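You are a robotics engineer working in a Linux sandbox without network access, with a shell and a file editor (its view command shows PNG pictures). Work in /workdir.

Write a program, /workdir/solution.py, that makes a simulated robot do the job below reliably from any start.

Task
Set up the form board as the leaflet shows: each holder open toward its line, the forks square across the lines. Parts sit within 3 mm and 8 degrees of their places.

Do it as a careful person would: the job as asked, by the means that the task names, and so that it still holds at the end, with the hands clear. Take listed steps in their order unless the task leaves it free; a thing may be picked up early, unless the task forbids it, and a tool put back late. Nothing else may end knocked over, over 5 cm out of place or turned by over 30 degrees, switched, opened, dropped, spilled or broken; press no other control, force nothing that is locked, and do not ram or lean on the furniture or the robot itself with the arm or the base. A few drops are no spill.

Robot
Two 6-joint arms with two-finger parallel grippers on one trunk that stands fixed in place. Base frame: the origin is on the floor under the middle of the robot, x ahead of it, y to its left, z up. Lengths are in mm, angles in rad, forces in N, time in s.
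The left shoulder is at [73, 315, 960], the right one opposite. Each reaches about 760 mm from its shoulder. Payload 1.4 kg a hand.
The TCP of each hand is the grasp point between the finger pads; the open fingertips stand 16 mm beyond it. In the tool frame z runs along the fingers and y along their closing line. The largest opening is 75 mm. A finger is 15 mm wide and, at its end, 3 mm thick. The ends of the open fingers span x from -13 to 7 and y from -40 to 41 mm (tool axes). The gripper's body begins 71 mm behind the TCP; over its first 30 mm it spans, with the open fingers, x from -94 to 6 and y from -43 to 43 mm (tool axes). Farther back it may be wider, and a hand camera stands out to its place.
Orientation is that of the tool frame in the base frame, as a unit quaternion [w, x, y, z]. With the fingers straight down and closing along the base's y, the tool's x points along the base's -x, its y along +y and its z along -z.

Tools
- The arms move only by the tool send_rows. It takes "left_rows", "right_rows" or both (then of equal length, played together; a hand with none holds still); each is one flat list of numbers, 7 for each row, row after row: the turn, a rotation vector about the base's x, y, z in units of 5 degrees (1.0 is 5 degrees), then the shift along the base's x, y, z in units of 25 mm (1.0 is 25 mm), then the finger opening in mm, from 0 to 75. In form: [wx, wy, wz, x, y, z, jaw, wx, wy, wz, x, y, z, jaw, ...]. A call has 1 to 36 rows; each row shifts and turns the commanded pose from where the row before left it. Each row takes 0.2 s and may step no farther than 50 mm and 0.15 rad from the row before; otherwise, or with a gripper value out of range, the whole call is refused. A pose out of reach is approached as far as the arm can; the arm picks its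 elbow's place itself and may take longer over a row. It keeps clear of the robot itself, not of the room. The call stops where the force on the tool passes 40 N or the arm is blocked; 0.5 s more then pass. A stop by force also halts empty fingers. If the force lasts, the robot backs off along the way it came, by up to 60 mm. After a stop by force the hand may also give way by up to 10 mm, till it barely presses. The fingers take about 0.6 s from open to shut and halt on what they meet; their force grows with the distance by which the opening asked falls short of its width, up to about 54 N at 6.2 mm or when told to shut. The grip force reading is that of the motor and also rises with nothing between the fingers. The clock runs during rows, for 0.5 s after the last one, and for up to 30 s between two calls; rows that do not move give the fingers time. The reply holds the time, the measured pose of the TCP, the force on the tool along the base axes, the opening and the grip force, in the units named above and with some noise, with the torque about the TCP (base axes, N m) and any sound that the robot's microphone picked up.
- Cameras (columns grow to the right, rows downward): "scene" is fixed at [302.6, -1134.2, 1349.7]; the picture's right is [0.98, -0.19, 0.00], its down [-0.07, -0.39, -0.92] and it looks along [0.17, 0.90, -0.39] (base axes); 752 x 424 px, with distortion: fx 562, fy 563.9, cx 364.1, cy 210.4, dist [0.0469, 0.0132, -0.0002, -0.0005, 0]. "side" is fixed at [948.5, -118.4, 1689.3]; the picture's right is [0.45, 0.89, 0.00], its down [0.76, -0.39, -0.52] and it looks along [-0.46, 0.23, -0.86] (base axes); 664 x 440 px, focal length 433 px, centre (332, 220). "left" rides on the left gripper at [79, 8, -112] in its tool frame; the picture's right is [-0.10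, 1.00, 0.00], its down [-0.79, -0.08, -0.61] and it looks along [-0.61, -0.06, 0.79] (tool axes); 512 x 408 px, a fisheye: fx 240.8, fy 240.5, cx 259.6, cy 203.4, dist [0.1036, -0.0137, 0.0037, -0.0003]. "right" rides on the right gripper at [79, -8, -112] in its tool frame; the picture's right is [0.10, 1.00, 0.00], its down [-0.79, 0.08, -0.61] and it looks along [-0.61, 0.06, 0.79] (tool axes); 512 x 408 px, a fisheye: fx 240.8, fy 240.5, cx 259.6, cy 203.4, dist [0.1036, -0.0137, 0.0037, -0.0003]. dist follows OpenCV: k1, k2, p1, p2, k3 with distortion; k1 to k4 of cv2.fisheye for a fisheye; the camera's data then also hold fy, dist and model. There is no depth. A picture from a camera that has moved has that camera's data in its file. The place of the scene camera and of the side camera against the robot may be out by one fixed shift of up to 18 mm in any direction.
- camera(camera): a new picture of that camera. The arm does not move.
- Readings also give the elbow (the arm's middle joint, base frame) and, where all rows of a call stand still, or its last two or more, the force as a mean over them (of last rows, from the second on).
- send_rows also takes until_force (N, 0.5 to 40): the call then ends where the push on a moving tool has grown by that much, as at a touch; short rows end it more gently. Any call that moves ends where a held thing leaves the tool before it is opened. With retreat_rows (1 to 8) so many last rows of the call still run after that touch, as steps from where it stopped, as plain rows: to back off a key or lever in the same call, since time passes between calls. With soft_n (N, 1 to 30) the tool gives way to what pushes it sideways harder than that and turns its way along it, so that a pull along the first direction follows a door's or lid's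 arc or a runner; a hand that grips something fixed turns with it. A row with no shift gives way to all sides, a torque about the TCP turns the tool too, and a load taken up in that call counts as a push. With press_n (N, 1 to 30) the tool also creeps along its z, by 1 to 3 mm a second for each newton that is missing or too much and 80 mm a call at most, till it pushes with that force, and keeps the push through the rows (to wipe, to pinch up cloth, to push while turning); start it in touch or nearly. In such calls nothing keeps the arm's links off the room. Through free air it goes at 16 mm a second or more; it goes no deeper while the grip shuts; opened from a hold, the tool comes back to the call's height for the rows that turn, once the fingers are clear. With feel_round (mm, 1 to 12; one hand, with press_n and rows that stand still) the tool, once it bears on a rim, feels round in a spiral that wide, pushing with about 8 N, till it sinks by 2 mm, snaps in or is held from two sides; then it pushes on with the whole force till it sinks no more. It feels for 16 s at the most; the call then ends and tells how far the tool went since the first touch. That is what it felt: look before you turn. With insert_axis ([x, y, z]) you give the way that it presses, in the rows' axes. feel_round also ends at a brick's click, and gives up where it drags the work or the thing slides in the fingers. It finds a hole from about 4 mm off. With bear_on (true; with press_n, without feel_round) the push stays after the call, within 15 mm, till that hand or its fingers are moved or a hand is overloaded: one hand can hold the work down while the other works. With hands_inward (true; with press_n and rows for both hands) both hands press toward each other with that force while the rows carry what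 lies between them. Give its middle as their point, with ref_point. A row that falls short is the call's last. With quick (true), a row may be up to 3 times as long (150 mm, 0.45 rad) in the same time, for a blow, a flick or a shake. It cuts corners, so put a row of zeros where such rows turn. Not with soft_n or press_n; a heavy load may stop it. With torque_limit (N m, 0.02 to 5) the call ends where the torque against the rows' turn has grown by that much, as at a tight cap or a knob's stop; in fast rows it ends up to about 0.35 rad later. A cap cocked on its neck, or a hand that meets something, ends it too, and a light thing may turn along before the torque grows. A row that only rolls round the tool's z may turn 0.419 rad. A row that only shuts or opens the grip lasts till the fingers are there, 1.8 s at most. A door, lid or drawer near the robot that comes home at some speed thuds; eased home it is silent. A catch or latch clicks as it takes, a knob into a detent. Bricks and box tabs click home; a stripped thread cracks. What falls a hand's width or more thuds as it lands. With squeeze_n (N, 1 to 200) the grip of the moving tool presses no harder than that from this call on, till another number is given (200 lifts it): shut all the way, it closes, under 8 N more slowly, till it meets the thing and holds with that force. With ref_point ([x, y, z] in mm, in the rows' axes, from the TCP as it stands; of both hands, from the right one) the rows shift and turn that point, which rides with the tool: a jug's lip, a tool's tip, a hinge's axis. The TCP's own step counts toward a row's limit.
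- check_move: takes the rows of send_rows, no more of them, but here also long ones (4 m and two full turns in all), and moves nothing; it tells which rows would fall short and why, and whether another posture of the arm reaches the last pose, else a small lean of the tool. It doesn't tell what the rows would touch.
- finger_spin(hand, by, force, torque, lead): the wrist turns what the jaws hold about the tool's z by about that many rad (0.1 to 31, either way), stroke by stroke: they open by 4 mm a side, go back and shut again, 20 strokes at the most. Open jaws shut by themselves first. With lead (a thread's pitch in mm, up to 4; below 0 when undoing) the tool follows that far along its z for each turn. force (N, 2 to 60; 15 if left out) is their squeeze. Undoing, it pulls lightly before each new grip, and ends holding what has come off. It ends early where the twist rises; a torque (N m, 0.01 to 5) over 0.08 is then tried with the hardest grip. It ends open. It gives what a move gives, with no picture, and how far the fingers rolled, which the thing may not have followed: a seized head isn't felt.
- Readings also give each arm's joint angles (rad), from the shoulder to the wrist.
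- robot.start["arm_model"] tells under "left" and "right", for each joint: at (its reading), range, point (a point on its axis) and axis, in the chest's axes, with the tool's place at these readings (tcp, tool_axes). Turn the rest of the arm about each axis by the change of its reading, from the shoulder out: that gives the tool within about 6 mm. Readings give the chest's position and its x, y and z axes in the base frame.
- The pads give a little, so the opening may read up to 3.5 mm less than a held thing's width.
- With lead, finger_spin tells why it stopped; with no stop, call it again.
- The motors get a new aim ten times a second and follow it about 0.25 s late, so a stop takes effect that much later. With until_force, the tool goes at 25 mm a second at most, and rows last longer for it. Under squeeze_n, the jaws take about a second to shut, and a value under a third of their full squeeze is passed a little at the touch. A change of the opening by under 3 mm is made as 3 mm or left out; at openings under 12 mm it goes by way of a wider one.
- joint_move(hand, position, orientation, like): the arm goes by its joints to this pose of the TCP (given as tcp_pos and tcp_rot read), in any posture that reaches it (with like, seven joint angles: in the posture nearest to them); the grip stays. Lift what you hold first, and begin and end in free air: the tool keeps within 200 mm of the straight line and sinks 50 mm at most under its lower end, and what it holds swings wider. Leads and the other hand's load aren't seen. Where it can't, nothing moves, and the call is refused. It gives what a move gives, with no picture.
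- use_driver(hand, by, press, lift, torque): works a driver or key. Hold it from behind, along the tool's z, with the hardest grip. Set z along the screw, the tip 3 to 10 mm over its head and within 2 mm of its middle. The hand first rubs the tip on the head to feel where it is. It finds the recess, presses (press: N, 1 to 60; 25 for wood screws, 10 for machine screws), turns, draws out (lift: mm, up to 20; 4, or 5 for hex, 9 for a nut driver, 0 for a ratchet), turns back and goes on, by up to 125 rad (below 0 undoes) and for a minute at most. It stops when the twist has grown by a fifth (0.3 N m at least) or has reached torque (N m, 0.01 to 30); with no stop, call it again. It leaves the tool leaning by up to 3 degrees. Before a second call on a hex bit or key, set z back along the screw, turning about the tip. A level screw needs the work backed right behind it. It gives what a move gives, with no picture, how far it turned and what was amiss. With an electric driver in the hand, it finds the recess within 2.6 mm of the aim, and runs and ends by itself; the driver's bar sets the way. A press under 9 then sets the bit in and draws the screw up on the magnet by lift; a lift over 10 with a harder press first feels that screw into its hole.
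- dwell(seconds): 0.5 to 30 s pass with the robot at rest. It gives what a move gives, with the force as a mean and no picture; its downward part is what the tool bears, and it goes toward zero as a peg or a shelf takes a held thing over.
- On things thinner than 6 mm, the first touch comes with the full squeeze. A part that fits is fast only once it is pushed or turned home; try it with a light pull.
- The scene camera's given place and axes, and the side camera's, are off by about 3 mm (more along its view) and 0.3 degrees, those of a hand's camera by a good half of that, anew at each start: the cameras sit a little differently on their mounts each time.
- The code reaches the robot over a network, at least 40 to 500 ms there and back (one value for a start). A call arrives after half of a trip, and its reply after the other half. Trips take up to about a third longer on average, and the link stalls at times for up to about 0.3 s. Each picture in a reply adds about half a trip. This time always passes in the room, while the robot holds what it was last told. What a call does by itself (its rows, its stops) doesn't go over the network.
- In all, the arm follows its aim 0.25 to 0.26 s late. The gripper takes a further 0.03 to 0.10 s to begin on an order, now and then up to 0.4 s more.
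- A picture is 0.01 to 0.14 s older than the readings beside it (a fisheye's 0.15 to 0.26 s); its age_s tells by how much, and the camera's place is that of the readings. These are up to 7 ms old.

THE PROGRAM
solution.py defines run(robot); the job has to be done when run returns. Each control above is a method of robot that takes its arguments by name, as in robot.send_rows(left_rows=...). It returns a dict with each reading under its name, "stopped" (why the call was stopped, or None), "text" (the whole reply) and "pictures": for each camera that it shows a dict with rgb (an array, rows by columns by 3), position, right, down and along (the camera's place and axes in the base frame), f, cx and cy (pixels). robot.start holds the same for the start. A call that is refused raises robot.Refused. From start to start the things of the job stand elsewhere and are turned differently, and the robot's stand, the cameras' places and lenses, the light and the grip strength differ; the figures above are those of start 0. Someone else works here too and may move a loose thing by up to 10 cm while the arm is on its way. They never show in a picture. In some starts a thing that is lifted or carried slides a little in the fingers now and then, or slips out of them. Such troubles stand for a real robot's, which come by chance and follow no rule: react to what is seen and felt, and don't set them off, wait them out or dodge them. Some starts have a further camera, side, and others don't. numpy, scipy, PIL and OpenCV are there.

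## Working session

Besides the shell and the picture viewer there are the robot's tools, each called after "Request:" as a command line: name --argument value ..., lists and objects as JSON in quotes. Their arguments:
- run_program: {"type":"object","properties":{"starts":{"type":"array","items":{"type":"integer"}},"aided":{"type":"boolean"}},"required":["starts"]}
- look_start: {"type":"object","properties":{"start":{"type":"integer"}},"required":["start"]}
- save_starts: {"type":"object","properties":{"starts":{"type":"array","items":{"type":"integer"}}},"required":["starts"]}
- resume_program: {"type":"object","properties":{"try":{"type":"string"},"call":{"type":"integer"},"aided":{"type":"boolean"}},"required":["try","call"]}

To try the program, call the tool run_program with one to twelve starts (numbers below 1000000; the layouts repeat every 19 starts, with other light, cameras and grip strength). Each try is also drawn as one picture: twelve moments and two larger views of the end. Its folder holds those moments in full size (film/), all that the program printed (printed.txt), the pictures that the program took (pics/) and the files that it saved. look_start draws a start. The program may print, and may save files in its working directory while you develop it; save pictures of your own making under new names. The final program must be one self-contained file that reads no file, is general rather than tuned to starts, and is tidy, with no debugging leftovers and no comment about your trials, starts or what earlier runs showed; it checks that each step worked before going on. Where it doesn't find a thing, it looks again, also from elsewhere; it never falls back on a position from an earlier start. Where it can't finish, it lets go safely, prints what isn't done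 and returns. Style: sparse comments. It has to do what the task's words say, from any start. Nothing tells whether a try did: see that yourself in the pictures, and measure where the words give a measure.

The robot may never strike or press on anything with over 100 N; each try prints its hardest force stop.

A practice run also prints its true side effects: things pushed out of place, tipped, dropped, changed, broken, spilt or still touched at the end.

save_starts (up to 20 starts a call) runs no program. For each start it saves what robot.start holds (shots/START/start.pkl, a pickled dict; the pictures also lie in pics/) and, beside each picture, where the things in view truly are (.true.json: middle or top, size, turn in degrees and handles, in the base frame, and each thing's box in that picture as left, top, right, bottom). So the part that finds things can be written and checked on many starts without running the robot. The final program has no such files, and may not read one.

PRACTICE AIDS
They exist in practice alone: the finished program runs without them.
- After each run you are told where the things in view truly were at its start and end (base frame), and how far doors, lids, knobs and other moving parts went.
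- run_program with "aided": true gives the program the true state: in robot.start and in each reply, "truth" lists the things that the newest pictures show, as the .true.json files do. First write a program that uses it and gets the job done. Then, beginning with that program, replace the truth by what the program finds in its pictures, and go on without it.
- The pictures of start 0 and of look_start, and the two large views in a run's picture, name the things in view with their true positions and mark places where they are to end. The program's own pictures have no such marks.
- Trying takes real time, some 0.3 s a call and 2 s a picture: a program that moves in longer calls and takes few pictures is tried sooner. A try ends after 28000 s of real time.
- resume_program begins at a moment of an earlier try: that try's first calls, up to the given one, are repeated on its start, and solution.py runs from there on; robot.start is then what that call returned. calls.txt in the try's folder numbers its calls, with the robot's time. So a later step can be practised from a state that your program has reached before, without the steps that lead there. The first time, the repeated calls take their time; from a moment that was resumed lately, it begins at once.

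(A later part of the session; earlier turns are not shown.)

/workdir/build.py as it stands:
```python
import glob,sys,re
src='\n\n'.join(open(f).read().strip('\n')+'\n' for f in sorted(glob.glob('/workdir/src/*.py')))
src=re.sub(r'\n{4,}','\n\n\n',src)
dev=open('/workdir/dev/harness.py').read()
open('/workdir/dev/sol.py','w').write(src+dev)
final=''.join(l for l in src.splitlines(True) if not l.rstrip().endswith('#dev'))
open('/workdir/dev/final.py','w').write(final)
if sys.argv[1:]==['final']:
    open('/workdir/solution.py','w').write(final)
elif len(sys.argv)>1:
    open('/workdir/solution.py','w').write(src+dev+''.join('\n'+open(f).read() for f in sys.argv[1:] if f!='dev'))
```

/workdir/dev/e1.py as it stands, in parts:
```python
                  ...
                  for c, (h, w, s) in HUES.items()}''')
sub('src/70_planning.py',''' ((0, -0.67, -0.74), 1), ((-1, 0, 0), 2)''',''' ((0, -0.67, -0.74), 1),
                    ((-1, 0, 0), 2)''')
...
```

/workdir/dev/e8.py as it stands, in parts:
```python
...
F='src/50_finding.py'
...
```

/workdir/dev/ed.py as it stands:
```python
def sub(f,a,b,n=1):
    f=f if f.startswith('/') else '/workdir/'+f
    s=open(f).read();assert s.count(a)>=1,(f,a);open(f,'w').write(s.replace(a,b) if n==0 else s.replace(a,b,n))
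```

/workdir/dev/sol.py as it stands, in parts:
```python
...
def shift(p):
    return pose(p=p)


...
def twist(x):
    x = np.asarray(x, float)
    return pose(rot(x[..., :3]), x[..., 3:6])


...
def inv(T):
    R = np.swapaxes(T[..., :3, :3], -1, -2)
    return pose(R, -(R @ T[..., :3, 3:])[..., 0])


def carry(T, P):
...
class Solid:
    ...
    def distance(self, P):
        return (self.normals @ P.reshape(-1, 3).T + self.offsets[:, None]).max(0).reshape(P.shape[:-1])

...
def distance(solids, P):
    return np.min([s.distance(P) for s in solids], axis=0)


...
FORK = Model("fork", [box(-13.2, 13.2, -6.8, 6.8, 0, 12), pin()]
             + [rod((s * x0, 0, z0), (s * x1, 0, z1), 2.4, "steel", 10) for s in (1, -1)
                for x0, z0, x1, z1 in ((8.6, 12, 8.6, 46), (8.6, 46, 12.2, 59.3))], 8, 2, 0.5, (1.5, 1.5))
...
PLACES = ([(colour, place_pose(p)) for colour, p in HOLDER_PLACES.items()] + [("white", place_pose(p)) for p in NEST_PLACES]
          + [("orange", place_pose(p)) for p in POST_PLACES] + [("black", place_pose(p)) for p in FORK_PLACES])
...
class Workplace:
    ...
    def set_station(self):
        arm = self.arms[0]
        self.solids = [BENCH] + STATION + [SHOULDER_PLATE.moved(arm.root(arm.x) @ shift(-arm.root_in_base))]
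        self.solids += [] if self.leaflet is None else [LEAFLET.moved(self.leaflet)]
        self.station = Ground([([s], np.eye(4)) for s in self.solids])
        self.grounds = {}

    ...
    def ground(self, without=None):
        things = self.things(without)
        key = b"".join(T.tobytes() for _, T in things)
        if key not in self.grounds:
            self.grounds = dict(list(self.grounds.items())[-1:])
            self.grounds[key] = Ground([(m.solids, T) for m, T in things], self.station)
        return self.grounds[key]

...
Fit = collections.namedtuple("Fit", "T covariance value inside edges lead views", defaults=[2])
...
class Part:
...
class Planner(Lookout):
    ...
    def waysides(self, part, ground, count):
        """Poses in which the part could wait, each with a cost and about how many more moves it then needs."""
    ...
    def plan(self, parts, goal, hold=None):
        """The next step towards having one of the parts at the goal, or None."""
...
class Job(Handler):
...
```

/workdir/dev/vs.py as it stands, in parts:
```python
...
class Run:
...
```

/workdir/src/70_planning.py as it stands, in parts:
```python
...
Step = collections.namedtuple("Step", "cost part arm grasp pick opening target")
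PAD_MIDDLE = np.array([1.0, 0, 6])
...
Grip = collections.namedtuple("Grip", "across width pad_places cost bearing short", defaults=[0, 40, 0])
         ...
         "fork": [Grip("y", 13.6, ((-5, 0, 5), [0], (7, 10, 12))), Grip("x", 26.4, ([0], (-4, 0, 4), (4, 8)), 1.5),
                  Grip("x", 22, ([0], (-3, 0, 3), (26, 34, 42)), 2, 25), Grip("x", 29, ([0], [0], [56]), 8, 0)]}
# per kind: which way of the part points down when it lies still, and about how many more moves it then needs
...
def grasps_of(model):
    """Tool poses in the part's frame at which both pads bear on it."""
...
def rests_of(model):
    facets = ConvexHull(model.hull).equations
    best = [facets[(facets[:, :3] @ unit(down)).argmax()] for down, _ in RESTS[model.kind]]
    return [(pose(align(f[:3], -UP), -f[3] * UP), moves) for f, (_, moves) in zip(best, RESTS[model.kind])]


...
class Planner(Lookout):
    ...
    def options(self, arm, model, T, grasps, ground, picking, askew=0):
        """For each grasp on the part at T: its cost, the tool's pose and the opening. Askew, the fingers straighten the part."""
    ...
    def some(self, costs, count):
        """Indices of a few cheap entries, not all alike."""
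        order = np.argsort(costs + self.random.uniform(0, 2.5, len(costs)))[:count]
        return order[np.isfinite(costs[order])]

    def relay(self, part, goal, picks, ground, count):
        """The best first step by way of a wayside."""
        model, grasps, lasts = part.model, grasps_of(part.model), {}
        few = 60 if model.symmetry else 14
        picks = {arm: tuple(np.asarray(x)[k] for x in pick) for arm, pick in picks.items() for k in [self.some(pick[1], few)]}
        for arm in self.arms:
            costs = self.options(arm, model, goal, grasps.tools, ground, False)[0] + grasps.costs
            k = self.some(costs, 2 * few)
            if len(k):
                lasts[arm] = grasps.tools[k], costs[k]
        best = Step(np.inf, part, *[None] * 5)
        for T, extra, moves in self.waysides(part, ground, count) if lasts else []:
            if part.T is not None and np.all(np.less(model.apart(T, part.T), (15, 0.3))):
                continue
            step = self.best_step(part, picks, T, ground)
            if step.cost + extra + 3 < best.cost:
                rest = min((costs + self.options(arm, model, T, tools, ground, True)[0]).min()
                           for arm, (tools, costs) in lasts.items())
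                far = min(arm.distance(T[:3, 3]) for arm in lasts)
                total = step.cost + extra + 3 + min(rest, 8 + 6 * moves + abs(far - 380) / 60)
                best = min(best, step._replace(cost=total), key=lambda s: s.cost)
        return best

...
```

```bash
cd /workdir; grep -v "^\[[0-9]*\]     " runs/039_start307/log.txt | grep -vE "review|inspected.*SITS" | cut -c1-170 | head -70
```

```text
[90] stock 15 {'white': -1, 'black': 1} open 1 leaflet [232. -39.] views 8
[122] inspected white [ 261.4 -279.8   -8.6] tilt 79 yaw 169.2 [1.18 0.94 0.35 0.08 3.  ] no truth 
[128] inspected black [-2.1 -9.1  9.7] tilt 95 yaw 58.6 [1.01 0.92 0.26 0.25 1.  ] no truth 
[128] === NO STEP black [([-2, -9, 9], 0)]
[134] inspected black [-0.2 -6.4  8.7] tilt 93 yaw -125.1 [0.7  0.71 0.3  0.25 2.  ] no truth 
[134] === orange [-26 -12  27] tilt 0 right cost 6.0 tool tilt 37 grasp at [ 1.  0. 34.] dir [-0.6  0.  -0.8] y [0. 1. 0.] CLEAR [-63. 192.  10.] t 1335 cpu 49
[137] before pick orange [-26.9 -12.3  27.8] tilt 0 yaw -11.8 [0.79 0.64 0.25 0.25 4.  ] no truth SITS
[139] at grasp [-0.05 -0.34  0.52 -0.02 -0.71 -0.69] opening 31
[140] gripped 11.5 of 13
[141] hold gripped w 11.5 stay [ 0.1 -0.1 -0.4] alt [2.  0.5 0.2] gain 0.00 of 0.47  no truth
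[146] hold carried w 11.5 stay [0.  0.1 0. ] alt [ 0.4  0.3 -0.3] gain 0.01 of 0.44  no truth
[152] released orange [-86.6 177.4   9.5] tilt 91 yaw -55.9 [0.78 0.58 0.26 0.25 1.  ] no truth 
[160] inspected orange [-86.8 177.5   9.9] tilt 90 yaw -60.1 [1.08 0.8  0.31 0.15 2.  ] no truth 
[160] === black [ 0 -6  8] tilt 93 right cost 38.3 tool tilt 12 grasp at [0. 4. 4.] dir [-0.  -1.  -0.1] y [-1.  0.  0.] RELAY [ -79. -443.  -12.] t 1388 cpu 55
[165] before pick black [ 0.1 -5.5  7.5] tilt 96 yaw -127.5 [0.53 0.43 0.19 0.25 3.  ] no truth 
[169] at grasp [-0.1   0.23  0.09 -0.81  0.43 -1.37] opening 70
[170] gripped 27.5 of 26.4
[171] hold gripped w 27.5 stay [0.1 0.1 0. ] alt [1.3 1.5 2.8] gain 0.05 of 0.23  no truth
[176] hold carried w 27.3 SLID [ 7.4 -0.3  5.4] alt [ 7.4 -0.3  5.4] gain 0.44 of 1.29  no truth
[183] released black [ -91.8 -436.3  -12.4] tilt 94 yaw 73.0 [1.54 1.09 0.51 0.25 1.  ] no truth 
[189] inspected black [ -91.2 -436.4  -12.9] tilt 91 yaw 73.5 [1.35 0.89 0.5  0.25 2.  ] no truth 
[189] === black [ -91 -436  -12] tilt 91 right cost 35.6 tool tilt 6 grasp at [0. 4. 4.] dir [-0.  -1.   0.1] y [-1.  0.  0.] RELAY [-121.   94.    8.] t 1438 cpu 60
[192] before pick black [ -91.4 -436.7  -12.6] tilt 91 yaw 73.4 [1.5  1.13 0.53 0.25 3.  ] no truth 
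[195] at grasp [-0.08 -0.03 -0.14 -0.46 -0.63 -0.09] opening 51
[196] gripped 27.1 of 26.4
[197] hold gripped w 27.1 stay [ 0.2 -0.7 -0.5] alt [-8.3 -1.7  1.6] gain 0.06 of 1.14  no truth
[201] hold carried w 27.1 stay [-0.  -0.1 -0.1] alt [-2.6 -0.2  0.1] gain 0.02 of 0.98  no truth
[207] released black [-117.8   87.     7.3] tilt 95 yaw -161.5 [1.13 0.73 0.41 0.25 1.  ] no truth 
[213] inspected black [-118.1   87.7    7.1] tilt 99 yaw -160.3 [1.13 0.92 0.35 0.25 2.  ] no truth 
[213] === black [-118   87    7] tilt 99 right cost 37.2 tool tilt 2 grasp at [0. 4. 4.] dir [-0.  -1.   0.1] y [-1.  0.  0.] RELAY [ -82. -432.  -12.] t 1478 cpu 66
[216] before pick black [-117.8   86.4    7.4] tilt 96 yaw -161.2 [1.02 0.81 0.38 0.25 3.  ] no truth 
[220] at grasp [-0.13 -0.06 -0.21  0.01  0.28 -0.36] opening 51
[221] gripped 27.1 of 26.4
[222] hold gripped w 27.1 stay [ 0.5 -0.  -0.1] alt [ 7.7 -0.7  0.4] gain 0.11 of 0.69  no truth
[226] hold carried w 26.9 stay [-0. -0.  0.] alt [ 7.9 -2.9  3.8] gain 0.16 of 1.03  no truth
[232] released black [ -87.5 -435.5  -12. ] tilt 97 yaw 134.1 [1.67 1.2  0.54 0.25 1.  ] no truth 
[238] inspected black [ -88.4 -435.3  -12.5] tilt 90 yaw 133.7 [1.44 1.01 0.52 0.25 2.  ] no truth 
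[238] === black [ -88 -435  -12] tilt 90 right cost 39.9 tool tilt 3 grasp at [ 0. -4.  4.] dir [0. 1. 0.] y [-1.  0.  0.] RELAY [-104. -469.  -12.] t 1519 cpu 72
[241] before pick black [ -87.3 -436.7  -12.8] tilt 92 yaw 132.6 [1.28 0.92 0.4  0.25 3.  ] no truth 
[243] at grasp [-0.01 -0.03 -0.27 -1.09  0.39  0.26] opening 51
[244] gripped 26.9 of 26.4
[245] hold gripped w 26.9 stay [ 0.3 -0.8 -0.4] alt [-3.9 -3.1  2.2] gain 0.05 of 1.28 noreg no truth
[249] hold carried w 26.9 stay [ 0. -0. -0.] alt [-2.4 -1.3  1.5] gain 0.03 of 1.13  no truth
[255] released black [-100.  -463.9  -12.3] tilt 91 yaw -50.0 [1.49 1.11 0.5  0.25 1.  ] no truth 
[261] inspected black [-100.7 -463.6  -11.8] tilt 91 yaw 128.1 [1.36 0.99 0.49 0.25 2.  ] no truth 
[261] === black [-100 -463  -11] tilt 91 right cost 42.1 tool tilt 5 grasp at [ 0. -4.  4.] dir [0. 1. 0.] y [-1.  0.  0.] RELAY [ -82. -436.  -12.] t 1560 cpu 77
[264] before pick black [-100.9 -463.8  -12.3] tilt 91 yaw 129.1 [1.42 1.07 0.44 0.25 3.  ] no truth 
[267] at grasp [ 0.01  0.04 -0.28 -0.63  0.36 -0.46] opening 51
[268] gripped 27.3 of 26.4
[269] hold gripped w 27.3 stay [-0.3 -0.8 -0.5] alt [-3.8 -2.3  0.6] gain 0.04 of 1.36  no truth
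[273] hold carried w 27.3 stay [ 0.  -0.2 -0.1] alt [ 3.  -3.1  4. ] gain 0.09 of 1.18  no truth
[279] released black [ -80.4 -441.9  -12.5] tilt 94 yaw -152.8 [1.66 1.18 0.56 0.25 1.  ] no truth 
[285] inspected black [ -79.5 -442.   -12.6] tilt 90 yaw 26.9 [1.51 1.09 0.6  0.25 2.  ] no truth 
[285] === black [ -79 -442  -12] tilt 90 right cost 43.8 tool tilt 2 grasp at [ 0. -4.  4.] dir [0. 1. 0.] y [-1.  0.  0.] RELAY [ -67. -395.  -12.] t 1598 cpu 81
[288] before pick black [ -79.1 -442.   -13. ] tilt 91 yaw 27.2 [1.66 1.12 0.55 0.25 2.  ] no truth 
[290] at grasp [ 0.16 -0.04 -0.52 -0.44 -0.03 -0.9 ] opening 51
[291] gripped 27.1 of 26.4
[292] hold gripped w 27.1 stay [ 0.3 -0.7 -0.6] alt [ 1.7 -1.2 -0.1] gain 0.02 of 1.37  no truth
[296] hold carried w 27.1 stay [-0.  -0.1 -0.1] alt [ 0.8 -1.8  2.3] gain 0.05 of 1.13  no truth
[302] released black [ -61.9 -398.1  -11.8] tilt 91 yaw -119.0 [1.79 1.25 0.51 0.25 1.  ] no truth 
[308] inspected black [ -61.6 -398.6  -13. ] tilt 89 yaw -118.9 [1.27 0.91 0.49 0.25 2.  ] no truth 
[308] === black [ -61 -398  -13] tilt 89 right cost 45.7 tool tilt 2 grasp at [ 0. -4.  4.] dir [0. 1. 0.] y [-1.  0.  0.] RELAY [ -76. -427.  -12.] t 1631 cpu 85
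[311] before pick black [ -61.6 -398.   -12.4] tilt 89 yaw -119.2 [1.41 1.07 0.5  0.25 3.  ] no truth 
[315] at grasp [ 0.06 -0.12 -0.05 -0.5   0.79 -1.06] opening 51
[316] gripped 27.3 of 26.4
[317] hold gripped w 27.3 stay [ 0.3 -0.4 -0.3] alt [-0.2 -0.7 -0.1] gain 0.07 of 1.42  no truth
[321] hold carried w 27.3 stay [ 0.  -0.1 -0. ] alt [ 4.2 -4.2  6.2] gain 0.13 of 1.17  no truth
[326] released black [ -71.4 -432.6  -12.7] tilt 93 yaw -144.5 [1.58 1.2  0.49 0.25 1.  ] no truth 
[332] inspected black [ -71.7 -432.7  -12.1] tilt 89 yaw 36.9 [1.37 1.01 0.51 0.25 2.  ] no truth 
[332] === black [ -71 -432  -12] tilt 89 right cost 47.9 tool tilt 3 grasp at [ 0. -4.  4.] dir [0. 1. 0.] y [-1.  0.  0.] RELAY [ -72. -417.  -12.] t 1665 cpu 89
```

```bash
cd /workdir; grep -E "===|stock|replanned|TROUBLE" runs/039_start307/log.txt | cut -c1-170 | tail -n +11; echo;  grep -E "===|replanned|TROUBLE" runs/033_start265/log.txt | grep -A4 -B1 replanned | cut -c1-170;  grep -E "===" runs/037_start307/log.txt | grep black | cut -c1-170; sed -n '/^FINGERS\|^def finger_points\|^BODY_POINTS/,+6p' src/10_base.py
```

```text
[332] === black [ -71 -432  -12] tilt 89 right cost 47.9 tool tilt 3 grasp at [ 0. -4.  4.] dir [0. 1. 0.] y [-1.  0.  0.] RELAY [ -72. -417.  -12.] t 1665 cpu 89
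[355] === black [ -65 -414  -12] tilt 91 right cost 49.6 tool tilt 2 grasp at [ 0. -4.  4.] dir [0. 1. 0.] y [-1.  0.  0.] RELAY [-94. 123.   8.] t 1699 cpu 92
[382] === black [-90 117   7] tilt 97 left cost 51.5 tool tilt 3 grasp at [ 0. -4.  4.] dir [0.  1.  0.1] y [-1.  0.  0.] RELAY [-117.  104.    8.] t 1745 cpu 97
[407] === black [-115  100    7] tilt 93 left cost 53.5 tool tilt 3 grasp at [ 0. -4.  4.] dir [0. 1. 0.] y [-1.  0.  0.] RELAY [-88. 125.   8.] t 1783 cpu 101
[430] === black [-89 117   8] tilt 95 left cost 56.2 tool tilt 6 grasp at [ 0. -4.  4.] dir [0.  1.  0.1] y [-1.  0.  0.] RELAY [-51. 459. -12.] t 1818 cpu 107
[472] stock 18 {'white': -3} open 2 leaflet [232. -39.] views 45
[472] === orange [-86 177   9] tilt 91 right cost 2.8 tool tilt 53 grasp at [ 1.  0. 18.] dir [-0.6  0.  -0.8] y [0. 1. 0.] DIRECT [-27. -12.   0.] t 1891 cpu 117
[490] === black [-54 465 -12] tilt 93 left cost 58.0 tool tilt 5 grasp at [ 0. -4.  4.] dir [0. 1. 0.] y [-1.  0.  0.] RELAY [-103.  114.    8.] t 1930 cpu 121
[516] === black [-95 111   7] tilt 94 right cost 59.1 tool tilt 3 grasp at [ 0. -4.  4.] dir [0.  1.  0.1] y [-1.  0.  0.] RELAY [-120.   92.    8.] t 1978 cpu 126
[542] === black [-115   97    8] tilt 90 left cost 62.8 tool tilt 5 grasp at [ 0. -4.  4.] dir [0. 1. 0.] y [-1.  0.  0.] RELAY [-34. 449. -12.] t 2025 cpu 131
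[567] === black [-26 452 -11] tilt 91 left cost 64.7 tool tilt 1 grasp at [ 0. -4.  4.] dir [0. 1. 0.] y [-1.  0.  0.] RELAY [-61. 179.   8.] t 2071 cpu 136
[591] === black [-64 173   9] tilt 90 left cost 67.1 tool tilt 12 grasp at [0. 4. 4.] dir [-0.  -1.   0.1] y [-1.  0.  0.] RELAY [-99. 115.   8.] t 2113 cpu 142
[614] === black [-99 125   8] tilt 89 left cost 69.2 tool tilt 6 grasp at [0. 4. 4.] dir [-0. -1. -0.] y [-1.  0.  0.] RELAY [-41. 476. -12.] t 2153 cpu 146
[640] === black [-42 466 -11] tilt 92 left cost 70.8 tool tilt 9 grasp at [0. 4. 4.] dir [-0.  -1.   0.1] y [-1.  0.  0.] RELAY [-127.   82.    8.] t 2194 cpu 150
[665] === black [-126   89    7] tilt 88 left cost 53.2 tool tilt 51 grasp at [ 0.  3. 34.] dir [-0.  -0.6 -0.8] y [-1.  0.  0.] RELAY [-75.  35.   0.] t 2234 cpu 154
[668] === black [-126   89    6] tilt 89 left cost 52.0 tool tilt 52 grasp at [ 0.  3. 42.] dir [-0.  -0.6 -0.8] y [-1.  0.  0.] RELAY [-75.  35.   0.] t 2242 cpu 155
[693] === black [-74  34   8] tilt 0 right cost 4.6 tool tilt 37 grasp at [ 5.  0. 12.] dir [ 0.6  0.  -0.8] y [0. 1. 0.] DIRECT [66. 70.  0.] t 2284 cpu 159
[737] stock 18 {'white': -3} open 0 leaflet [232. -39.] views 45

[96] === blue [-200 -111   -2] tilt 89 right cost 7.6 tool tilt 37 grasp at [ 0. 13. 12.] dir [-0.6 -0.8  0. ] y [-0. -0. -1.] RELAY [-118. -404.    3.] t 189 cpu 34
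[105] replanned [ -98.8  -413.78   -2.2 ] 7.295434502166991
[120] === blue [-106 -408   -1] tilt 90 right cost 3.0 tool tilt 52 grasp at [ 0.  9. 12.] dir [-0.  -0.6 -0.8] y [-1.  0.  0.] DIRECT [118.  70.   0.] t 244 cpu 50
[142] === yellow [   7 -418    6] tilt 0 right cost 0.3 tool tilt 15 grasp at [-9.  0. 16.] dir [ 0.3  0.  -1. ] y [0. 1. 0.] DIRECT [ -90. -202.    0.] t 282 cpu 53
[164] === DRAG green [ 263.9  -255.13    5.05] [-110.39   -8.99    0.  ] [  -0.14   -0.7     0.7   252.16   -0.99    0.06   -0.14 -274.98    0.06   -0.72   -0.7    35.5 ]
[179] === green [ 251 -264   -2] tilt 91 right cost 11.6 tool tilt 49 grasp at [ 0. -9. 12.] dir [ 0.   0.7 -0.7] y [ 1. -0.  0.] RELAY [-81.  95.  14.] t 342 cpu 57
--
[435] === black [-74  34   8] tilt 0 right cost 1.7 tool tilt 0 grasp at [ 5.  0. 12.] dir [ 0.  0. -1.] y [0. 1. 0.] DIRECT [66. 70.  0.] t 814 cpu 100
[449] replanned [-75.  35.   0.] 7.269196427987196
[465] === black [-75  35   8] tilt 0 right cost 1.9 tool tilt 8 grasp at [ 0.  0. 12.] dir [-0.1  0.  -1. ] y [0. 1. 0.] DIRECT [66. 70.  0.] t 874 cpu 108
[485] === black [ 25 308   9] tilt 0 left cost 8.0 tool tilt 22 grasp at [-5.  0. 12.] dir [ 0.4  0.  -0.9] y [0. 1. 0.] RELAY [-75.  35.   0.] t 912 cpu 112
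[547] replanned [-81.61 117.38  13.99] None
[562] === black [125 361   9] tilt 0 left cost 8.0 tool tilt 22 grasp at [-5.  0. 12.] dir [ 0.4  0.  -0.9] y [0. 1. 0.] RELAY [-75.  35.   0.] t 1057 cpu 127
[590] === black [-74  34   8] tilt 0 right cost 2.5 tool tilt 23 grasp at [ 0.  0. 12.] dir [ 0.4  0.  -0.9] y [0. 1. 0.] DIRECT [  35. -155.    0.] t 1113 cpu 134
[611] === black [ 75 362   8] tilt 0 left cost 2.2 tool tilt 15 grasp at [ 5.  0. 12.] dir [ 0.3  0.  -1. ] y [0. 1. 0.] DIRECT [  0. 140.   0.] t 1154 cpu 139
[633] === black [ 75 308   8] tilt 0 left cost 8.2 tool tilt 15 grasp at [-5.  0. 12.] dir [ 0.3  0.  -1. ] y [0. 1. 0.] RELAY [-75.  35.   0.] t 1193 cpu 142
[182] === black [-1 -3 11] tilt 63 right cost 11.4 tool tilt 26 grasp at [ 0.  0. 56.] dir [ 0.   0.6 -0.8] y [-1.  0.  0.] CLEAR [100. -70.   0.] t 1439 cpu 72
[199] === black [ 0 -6  7] tilt 94 right cost 9.4 tool tilt 6 grasp at [0. 4. 4.] dir [-0. -1. -0.] y [-1.  0.  0.] CLEAR [ -93. -447.  -12.] t 1468 cpu 76
[395] === black [ -96 -438  -11] tilt 90 right cost 37.0 tool tilt 9 grasp at [0. 4. 4.] dir [-0.  -1.   0.1] y [-1.  0.  0.] RELAY [-115.  -18.    8.] t 1833 cpu 144
[421] === black [-114  -26    7] tilt 94 right cost 38.3 tool tilt 6 grasp at [0. 4. 4.] dir [-0.  -1.   0.1] y [-1.  0.  0.] RELAY [-88. 132.   8.] t 1881 cpu 151
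[448] === DRAG black [-79.89 129.86   8.86] None None
[448] === black [-79 129   8] tilt 94 right cost 41.1 tool tilt 4 grasp at [0. 4. 4.] dir [-0.  -1.   0.1] y [-1.  0.  0.] RELAY [ -90. -449.  -12.] t 1929 cpu 158
[477] === black [ -89 -439  -12] tilt 91 right cost 41.6 tool tilt 6 grasp at [0. 4. 4.] dir [-0.  -1.   0.1] y [-1.  0.  0.] RELAY [-99. 114.   8.] t 1985 cpu 164
[503] === black [-92 109   7] tilt 89 left cost 43.7 tool tilt 1 grasp at [ 0. -4.  4.] dir [0. 1. 0.] y [-1.  0.  0.] RELAY [-125.   83.    8.] t 2028 cpu 170
[530] === black [-117   85    7] tilt 93 right cost 46.0 tool tilt 5 grasp at [ 0. -4.  4.] dir [0. 1. 0.] y [-1.  0.  0.] RELAY [ -70. -411.  -12.] t 2074 cpu 176
[556] === black [ -61 -407  -12] tilt 90 right cost 47.6 tool tilt 1 grasp at [ 0. -4.  4.] dir [0. 1. 0.] y [-1.  0.  0.] RELAY [ -92. -448.  -12.] t 2123 cpu 183
[581] === black [ -93 -455  -12] tilt 89 right cost 49.7 tool tilt 2 grasp at [ 0. -4.  4.] dir [0. 1. 0.] y [-1.  0.  0.] RELAY [-113.   96.    8.] t 2162 cpu 187
[604] === DRAG black [-106.16   91.05    7.39] None None
[604] === black [-106   91    7] tilt 95 right cost 53.2 tool tilt 4 grasp at [ 0. -4.  4.] dir [0.  1.  0.1] y [-1.  0.  0.] RELAY [ -53. -116.    8.] t 2202 cpu 196
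[628] === black [ -49 -123    6] tilt 96 right cost 53.8 tool tilt 2 grasp at [ 0. -4.  4.] dir [0.  1.  0.1] y [-1.  0.  0.] RELAY [-103.  -22.    8.] t 2244 cpu 202
[655] === black [-104  -13    7] tilt 95 right cost 56.1 tool tilt 5 grasp at [ 0. -4.  4.] dir [0.  1.  0.1] y [-1.  0.  0.] RELAY [ -32. -190.    8.] t 2290 cpu 209
[679] === black [ -31 -181    7] tilt 95 right cost 57.6 tool tilt 5 grasp at [ 0. -4.  4.] dir [0.  1.  0.1] y [-1.  0.  0.] RELAY [ -73. -421.  -12.] t 2335 cpu 219
[704] === black [ -65 -423  -12] tilt 90 right cost 59.5 tool tilt 0 grasp at [ 0. -4.  4.] dir [0. 1. 0.] y [-1.  0.  0.] RELAY [ -40. -168.    8.] t 2375 cpu 225
[728] === black [ -35 -174    8] tilt 94 right cost 63.1 tool tilt 9 grasp at [ 0. -4.  4.] dir [0. 1. 0.] y [-1.  0.  0.] RELAY [-129.   86.    8.] t 2412 cpu 229
[905] === black [-124   77    7] tilt 94 left cost 63.4 tool tilt 4 grasp at [ 0. -4.  4.] dir [0.  1.  0.1] y [-1.  0.  0.] RELAY [-131.   79.    8.] t 2726 cpu 294
[931] === black [-126   84    8] tilt 94 left cost 66.2 tool tilt 7 grasp at [0. 4. 4.] dir [-0.  -1.   0.1] y [-1.  0.  0.] RELAY [-66. 169.   8.] t 2773 cpu 301
[954] === black [-73 165   7] tilt 88 right cost 46.1 tool tilt 50 grasp at [ 0.  3. 42.] dir [-0.  -0.6 -0.8] y [-1.  0.  0.] RELAY [-75.  35.   0.] t 2818 cpu 308
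[981] === black [-74  34   8] tilt 0 right cost 3.7 tool tilt 37 grasp at [ 5.  0. 12.] dir [ 0.6  0.  -0.8] y [0. 1. 0.] DIRECT [66. 70.  0.] t 2873 cpu 312
FINGERS_DOWN = np.diag([-1.0, 1, -1])
UPPER_ARM, FOREARM, FOREARM_BEND = 264.0, np.hypot(245, 60), np.arctan2(60, 245)
LINK_MASS = np.array([1.5, 1.0, 0.47, 0.4, 0.7])
WRIST_LINK, WRIST_IN_TOOL = 74.0, np.array([-44, 0, -166.3])


def forward(side, q):
```

```bash
cd /workdir; for d in runs/0[123]*_start*; do [ -f $d/log.txt ] && echo "$(( ${d##*start} % 19 )) $(basename $d) $(grep -m1 -o 'stock .*' $d/log.txt)"; done | sort -n | awk '{$1=$1};1' | sed 's/open 15 //' | awk '{l=$1; $1=""; a[l]=a[l] "|" $0} END{for(k in a) print k, a[k]}' | sed -E 's/[0-9]{3}_start[0-9]+ stock //g; s/leaflet //g; s/15 \{\} //g; s/ views /v/g' | sort -n | cut -c1-420
cd dev; cat > q4.py <<'E'
# steps that the planner needs for a fork lying flat, everything else in place
from vs import *
import sys,time,multiprocessing as mp
def world(d):
    R=Run(d);st=dict(R.start)
    for p in st['pictures'].values(): p['rgb']=cv2.imdecode(p['rgb'],1)
    class Rb: start=st;log=print
    w=Job(Rb())
    for a in w.arms:
        r=[r for r in R.recs if r['arm']==a.name][-1];a.x=r['x'];a.root_guess=r['root']@inv(twist(a.x[30:36]));a.q=a.home
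    w.leaflet=r['leaflet'];w.set_station();return w
def one(d):
    w=world(d);F=lambda T:Fit(T,np.eye(6),1,1,1,1);out=[];rng=np.random.default_rng(0)
    for k in (10,11,12,13,14):
        w.parts=[Part(c,F(T),0) for c,T in PLACES];part=w.parts[k];goal=part.T;w.random=np.random.default_rng(k)
        part.T=[T for T,e,m in w.waysides(part,w.ground(part),20) if m==3][0];t=time.time()
        for n in range(1,13):
            s=w.plan([part],goal)
            if s is None: n=-n;break
            if s.target is goal: break
            part.T=shift((*rng.normal(size=2)*4*(s.target[2,2]<.9),0))@s.target;part.relays+=1
        out.append('%d(%.0fs)'%(n,time.time()-t))
    return d,int(d.split('start')[1])%19,out
if __name__=='__main__':
    with mp.Pool(2) as P:
        for r in P.imap(one,['028_start174','028_start171','028_start172','028_start182','030_start207','030_start211','033_start221','024_start167']): print(*r,flush=True)
E
time OMP_NUM_THREADS=1 timeout 550 python3 q4.py
```

```text
0 | 14 {'black': 1} [218. -79.]v17| 012_start38| 012_start57| 012_start76| 14 {'black': 1} [218. -79.]v18| [217. -79.]v18
1 | [234. -33.]v17| [237. -33.]v18| [236. -31.]v20| [237. -33.]v18
2 | [246. 85.]v18| 012_start40| 012_start59| 012_start78| 012_start97| [241. 86.]v19
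3 | [237. -93.]v17| [238. -94.]v19| [238. -93.]v17| 7 {'green': 1, 'white': 2, 'black': 5} open 8 [233. -87.]v4| 6 {'green': 1, 'white': 1, 'orange': 2, 'black': 5} open 9 [235. -94.]v10| 15 {'white': -1, 'black': 1} open 1 [232. -39.]v8
4 | [ 186. -114.]v19| [ 186. -114.]v18
5 | [224. 4.]v19| [225. 4.]v18
6 | [234. 68.]v18| [235. 67.]v17| [234. 67.]v19
7 | [212. -92.]v20| [210. -91.]v19| [210. -91.]v18
8 | [221. -91.]v19| [220. -91.]v18| [221. -91.]v19
9 | [232. 33.]v20| [231. 33.]v18
10 | [185. 14.]v19| [186. 14.]v19
11 | [233. 29.]v17| 14 {'black': 1} open 1 [233. 28.]v16| open 1 [234. 28.]v16| 016_start49| 14 {'black': 1} open 1 [233. 29.]v16| open 1 [233. 28.]v16| 14 {'black': 1} open 1 [233. 29.]v16| 14 {'black': 1} open 1 [234. 28.]v17| 14 {'black': 1} open 1 [233. 29.]v17| 14 {'black': 1} open 1 [233. 29.]v16| open 1 [234. 28.]v16| 14 {'black': 1} open 1 [234. 29.]v18| open 1 [232. 29.]v17| 14 {'black': 1} [231. 29.]v18| 14
12 | 14 {'orange': 1} [249. 111.]v19| [249. 111.]v19
13 | [238. 64.]v18| [239. 63.]v18| [238. 64.]v18| [239. 64.]v18
14 | [247. -13.]v17| [248. -13.]v18| open 6 [246. -13.]v17
15 | 14 {'black': 1} [258. -11.]v18| [256. -12.]v19| [256. -12.]v18| open 6 [257. -11.]v18
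16 | [258. 42.]v20| [259. 42.]v20| [259. 42.]v20
17 | [241. 126.]v19| [240. 126.]v19
18 | [239. 103.]v19| [239. 102.]v19| 031_start227| 032_start246| 032_start265| [239. 103.]v19| 14 {'black': 1} [238. 104.]v20| [238. 103.]v20
028_start174 3 ['12(9s)', '12(11s)', '12(11s)', '12(8s)', '12(11s)']
028_start171 0 ['12(9s)', '12(9s)', '12(11s)', '12(8s)', '12(7s)']
028_start172 1 ['12(11s)', '12(11s)', '12(14s)', '12(9s)', '12(12s)']
028_start182 11 ['12(7s)', '12(8s)', '12(8s)', '12(8s)', '12(8s)']
030_start207 17 ['12(12s)', '12(10s)', '12(12s)', '12(9s)', '12(11s)']
030_start211 2 ['12(9s)', '12(9s)', '12(10s)', '12(11s)', '12(13s)']
033_start221 12 ['12(11s)', '12(15s)', '12(15s)', '12(18s)', '12(18s)']
024_start167 15 ['12(11s)', '12(12s)', '12(20s)', '12(18s)', '12(19s)']
real	3m57.530s
user	7m26.189s
sys	0m0.759s
```

```bash
cd /workdir/dev; python3 - <<'E'
from ed import sub
P='src/70_planning.py'
sub(P,'''        """The best first step by way of a wayside."""
        model, grasps, lasts = part.model, grasps_of(part.model), {}
        few = 60 if model.symmetry else 14
        picks = {arm: tuple(np.asarray(x)[k] for x in pick) for arm, pick in picks.items() for k in [self.some(pick[1], few)]}
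        for arm in self.arms:
            costs = self.options(arm, model, goal, grasps.tools, ground, False)[0] + grasps.costs
            k = self.some(costs, 2 * few)
            if len(k):
                lasts[arm] = grasps.tools[k], costs[k]
        best = Step(np.inf, part, *[None] * 5)
        for T, extra, moves in self.waysides(part, ground, count) if lasts else []:
''','''        """The best first step by way of a wayside. A fallen fork may have to be stood up in a spare hole after that."""
        model, grasps, lasts = part.model, grasps_of(part.model), []
        few = 60 if model.symmetry else 14
        picks = {arm: tuple(np.asarray(x)[k] for x in pick) for arm, pick in picks.items() for k in [self.some(pick[1], few)]}
        waysides = self.waysides(part, ground, count)
        spares = [T for T, extra, _ in waysides if extra == 0 and model is FORK and (part.T is None or part.T[2, 2] < 0.9)]
        steep = np.flatnonzero((np.abs(grasps.tools[:, 0, 1]) > 0.9) & (np.abs(grasps.tools[:, 1, 2]) > 0.5))
        for arm, (targets, among, more) in itertools.product(self.arms, [([goal], slice(None), 0), (spares, steep, 6)]):
            tools = grasps.tools[among]
            costs = np.min([self.options(arm, model, T, tools, ground, False)[0] for T in targets] or [np.inf], axis=0)
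            costs = costs + grasps.costs[among] + more
            k = self.some(costs, 2 * few)
            if len(k):
                lasts.append((arm, tools[k], costs[k]))
        best = Step(np.inf, part, *[None] * 5)
        for T, extra, moves in waysides if lasts else []:
''')
sub(P,'''                rest = min((costs + self.options(arm, model, T, tools, ground, True)[0]).min()
                           for arm, (tools, costs) in lasts.items())
                far = min(arm.distance(T[:3, 3]) for arm in lasts)
''','''                rest = min((costs + self.options(arm, model, T, tools, ground, True)[0]).min() for arm, tools, costs in lasts)
                far = min(arm.distance(T[:3, 3]) for arm, _, _ in lasts)
''')
E
cd ..; python3 build.py dev; cd dev; time OMP_NUM_THREADS=1 timeout 550 python3 q4.py
```

```text
028_start174 3 ['12(30s)', '12(28s)', '12(28s)', '12(31s)', '12(37s)']
028_start171 0 ['12(18s)', '12(18s)', '12(23s)', '12(21s)', '12(22s)']
028_start172 1 ['12(32s)', '12(31s)', '12(29s)', '12(31s)', '12(32s)']
028_start182 11 ['12(20s)', '12(19s)', '12(17s)', '12(19s)', '12(21s)']
030_start207 17 ['12(34s)', '12(30s)', '12(27s)', '12(29s)', '12(27s)']
030_start211 2 ['12(34s)', '12(29s)', '12(26s)', '12(26s)', '12(32s)']
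033_start221 12 ['12(28s)', '12(25s)', '12(30s)', '12(29s)', '12(28s)']
024_start167 15 ['12(25s)', '12(25s)', '12(25s)', '12(26s)', '12(29s)']
real	9m2.478s
user	17m5.782s
sys	0m0.809s
```

```bash
cd /workdir/dev; python3 - <<'E'
from ed import sub
P='src/70_planning.py'
sub(P,'''Grip("x", 22, ([0], (-3, 0, 3), (26, 34, 42)), 2, 25), Grip("x", 29, ([0], [0], [56]), 8, 0)]}''','''Grip("x", 22, ([0], (-3, 0, 3), (26, 34, 42)), 2, 25), Grip("x", 26.4, ([0], (-7, 7), [12.5]), 7),
                  Grip("x", 29, ([0], [0], [56]), 8, 0)]}''')
E
cd ..; python3 build.py dev; cd dev; cat > q5.py <<'E'
from q4 import *
g=grasps_of(FORK);print(len(g.tools))
for G,c in zip(g.tools,g.costs):
    if 7<c<10 and carry(G,PAD_MIDDLE)[1]>6: print(carry(G,PAD_MIDDLE),G[:3,2],G[:3,0],c)
print(rests_of(FORK)[0])
for d in ['028_start174','028_start182']: print(one(d))
E
time OMP_NUM_THREADS=1 timeout 550 python3 q5.py
```

```text
893
[ 0.   7.  12.5] [-0.   -0.13 -0.99] [-0.   -0.99  0.13] 8.136363636363637
[ 0.   7.  12.5] [-0.   -0.26 -0.97] [-0.   -0.97  0.26] 8.136363636363637
[ 0.   7.  12.5] [-0.   -0.38 -0.92] [-0.   -0.92  0.38] 8.041666666666666
[ 0.   7.  12.5] [-0.   -0.5  -0.87] [-0.   -0.87  0.5 ] 7.961538461538462
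[ 0.   7.  12.5] [-0.   -0.61 -0.79] [-0.   -0.79  0.61] 7.961538461538462
[ 0.   7.  12.5] [-0.   -0.71 -0.71] [-0.   -0.71  0.71] 8.041666666666666
[ 0.   7.  12.5] [-0.   -0.79 -0.61] [-0.   -0.61  0.79] 7.892857142857143
[ 0.   7.  12.5] [-0.   -0.87 -0.5 ] [-0.   -0.5   0.87] 8.041666666666666
[ 0.   7.  12.5] [-0.   -0.92 -0.38] [-0.   -0.38  0.92] 7.961538461538462
[ 0.   7.  12.5] [-0.   -0.97 -0.26] [-0.   -0.26  0.97] 7.961538461538462
[ 0.   7.  12.5] [-0.   -0.99 -0.13] [-0.   -0.13  0.99] 7.961538461538462
[ 0.   7.  12.5] [-0. -1. -0.] [-0. -0.  1.] 7.833333333333333
[ 0.   7.  12.5] [-0.   -0.99  0.13] [0.   0.13 0.99] 7.78125
[ 0.   7.  12.5] [-0.   -0.97  0.26] [0.   0.26 0.97] 7.78125
[ 0.   7.  12.5] [-0.   -0.92  0.38] [0.   0.38 0.92] 7.694444444444445
[ 0.   7.  12.5] [-0.   -0.87  0.5 ] [0.   0.5  0.87] 7.625
[ 0.   7.  12.5] [-0.   -0.79  0.61] [0.   0.61 0.79] 7.613496932515337
[ 0.   7.  12.5] [-0.   -0.71  0.71] [0.   0.71 0.71] 7.602409638554217
[ 0.   7.  12.5] [-0.   -0.61  0.79] [0.   0.79 0.61] 7.564971751412429
[ 0.   7.  12.5] [-0.   -0.5   0.87] [0.   0.87 0.5 ] 7.53763440860215
[ 0.   7.  12.5] [-0.   -0.38  0.92] [0.   0.92 0.38] 7.518134715025907
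[ 0.   7.  12.5] [-0.   -0.26  0.97] [0.   0.97 0.26] 7.50761421319797
[ 0.   7.  12.5] [-0.   -0.13  0.99] [0.   0.99 0.13] 7.497512437810945
[ 0.   7.  12.5] [-0. -0.  1.] [0. 1. 0.] 7.483091787439614
[ 0.   7.  12.5] [0.   0.13 0.99] [ 0.    0.99 -0.13] 7.526315789473684
[ 0.   7.  12.5] [0.   0.26 0.97] [ 0.    0.97 -0.26] 7.54054054054054
[ 0.   7.  12.5] [0.   0.38 0.92] [ 0.    0.92 -0.38] 7.588235294117647
[ 0.   7.  12.5] [0.   0.5  0.87] [ 0.    0.87 -0.5 ] 7.595238095238095
[ 0.   7.  12.5] [0.   0.61 0.79] [ 0.    0.79 -0.61] 7.625
[ 0.   7.  12.5] [0.   0.71 0.71] [ 0.    0.71 -0.71] 7.595238095238095
[ 0.   7.  12.5] [0.   0.79 0.61] [ 0.    0.61 -0.79] 7.662251655629139
[ 0.   7.  12.5] [0.   0.87 0.5 ] [ 0.    0.5  -0.87] 7.704225352112676
[ 0.   7.  12.5] [0.   0.92 0.38] [ 0.    0.38 -0.92] 7.78740157480315
[ 0.   7.  12.5] [0.   0.97 0.26] [ 0.    0.26 -0.97] 7.892857142857143
[ 0.   7.  12.5] [0.   0.99 0.13] [ 0.    0.13 -0.99] 7.925925925925926
[ 0.   7.  12.5] [0. 1. 0.] [ 0.  0. -1.] 8.0
(array([[ 1.  , -0.  ,  0.  ,  0.  ],
       [ 0.  , -0.09,  1.  ,  0.  ],
       [-0.  , -1.  , -0.09,  7.89],
       [ 0.  ,  0.  ,  0.  ,  1.  ]]), 3)
('028_start174', 3, ['3(3s)', '3(3s)', '3(2s)', '2(1s)', '2(1s)'])
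('028_start182', 11, ['3(3s)', '7(12s)', '3(2s)', '2(1s)', '2(3s)'])
real	0m33.011s
user	0m32.347s
sys	0m0.317s
```

```bash
cd /workdir && ls && wc -l src/* && cat build.py
```

```text
build.py
crop.py
dev
pics
runs
shots
solution.py
src
start0
truth.py
v
   233 src/10_base.py
   125 src/20_station.py
   131 src/25_parts.py
   201 src/30_view.py
   327 src/40_arm.py
    54 src/45_ground.py
   299 src/50_finding.py
   141 src/60_workplace.py
   350 src/65_lookout.py
   274 src/70_planning.py
   294 src/80_handling.py
   129 src/90_job.py
  2558 total
import glob,sys,re
src='\n\n'.join(open(f).read().strip('\n')+'\n' for f in sorted(glob.glob('/workdir/src/*.py')))
src=re.sub(r'\n{4,}','\n\n\n',src)
dev=open('/workdir/dev/harness.py').read()
open('/workdir/dev/sol.py','w').write(src+dev)
final=''.join(l for l in src.splitlines(True) if not l.rstrip().endswith('#dev'))
open('/workdir/dev/final.py','w').write(final)
if sys.argv[1:]==['final']:
    open('/workdir/solution.py','w').write(final)
elif len(sys.argv)>1:
    open('/workdir/solution.py','w').write(src+dev+''.join('\n'+open(f).read() for f in sys.argv[1:] if f!='dev'))
```

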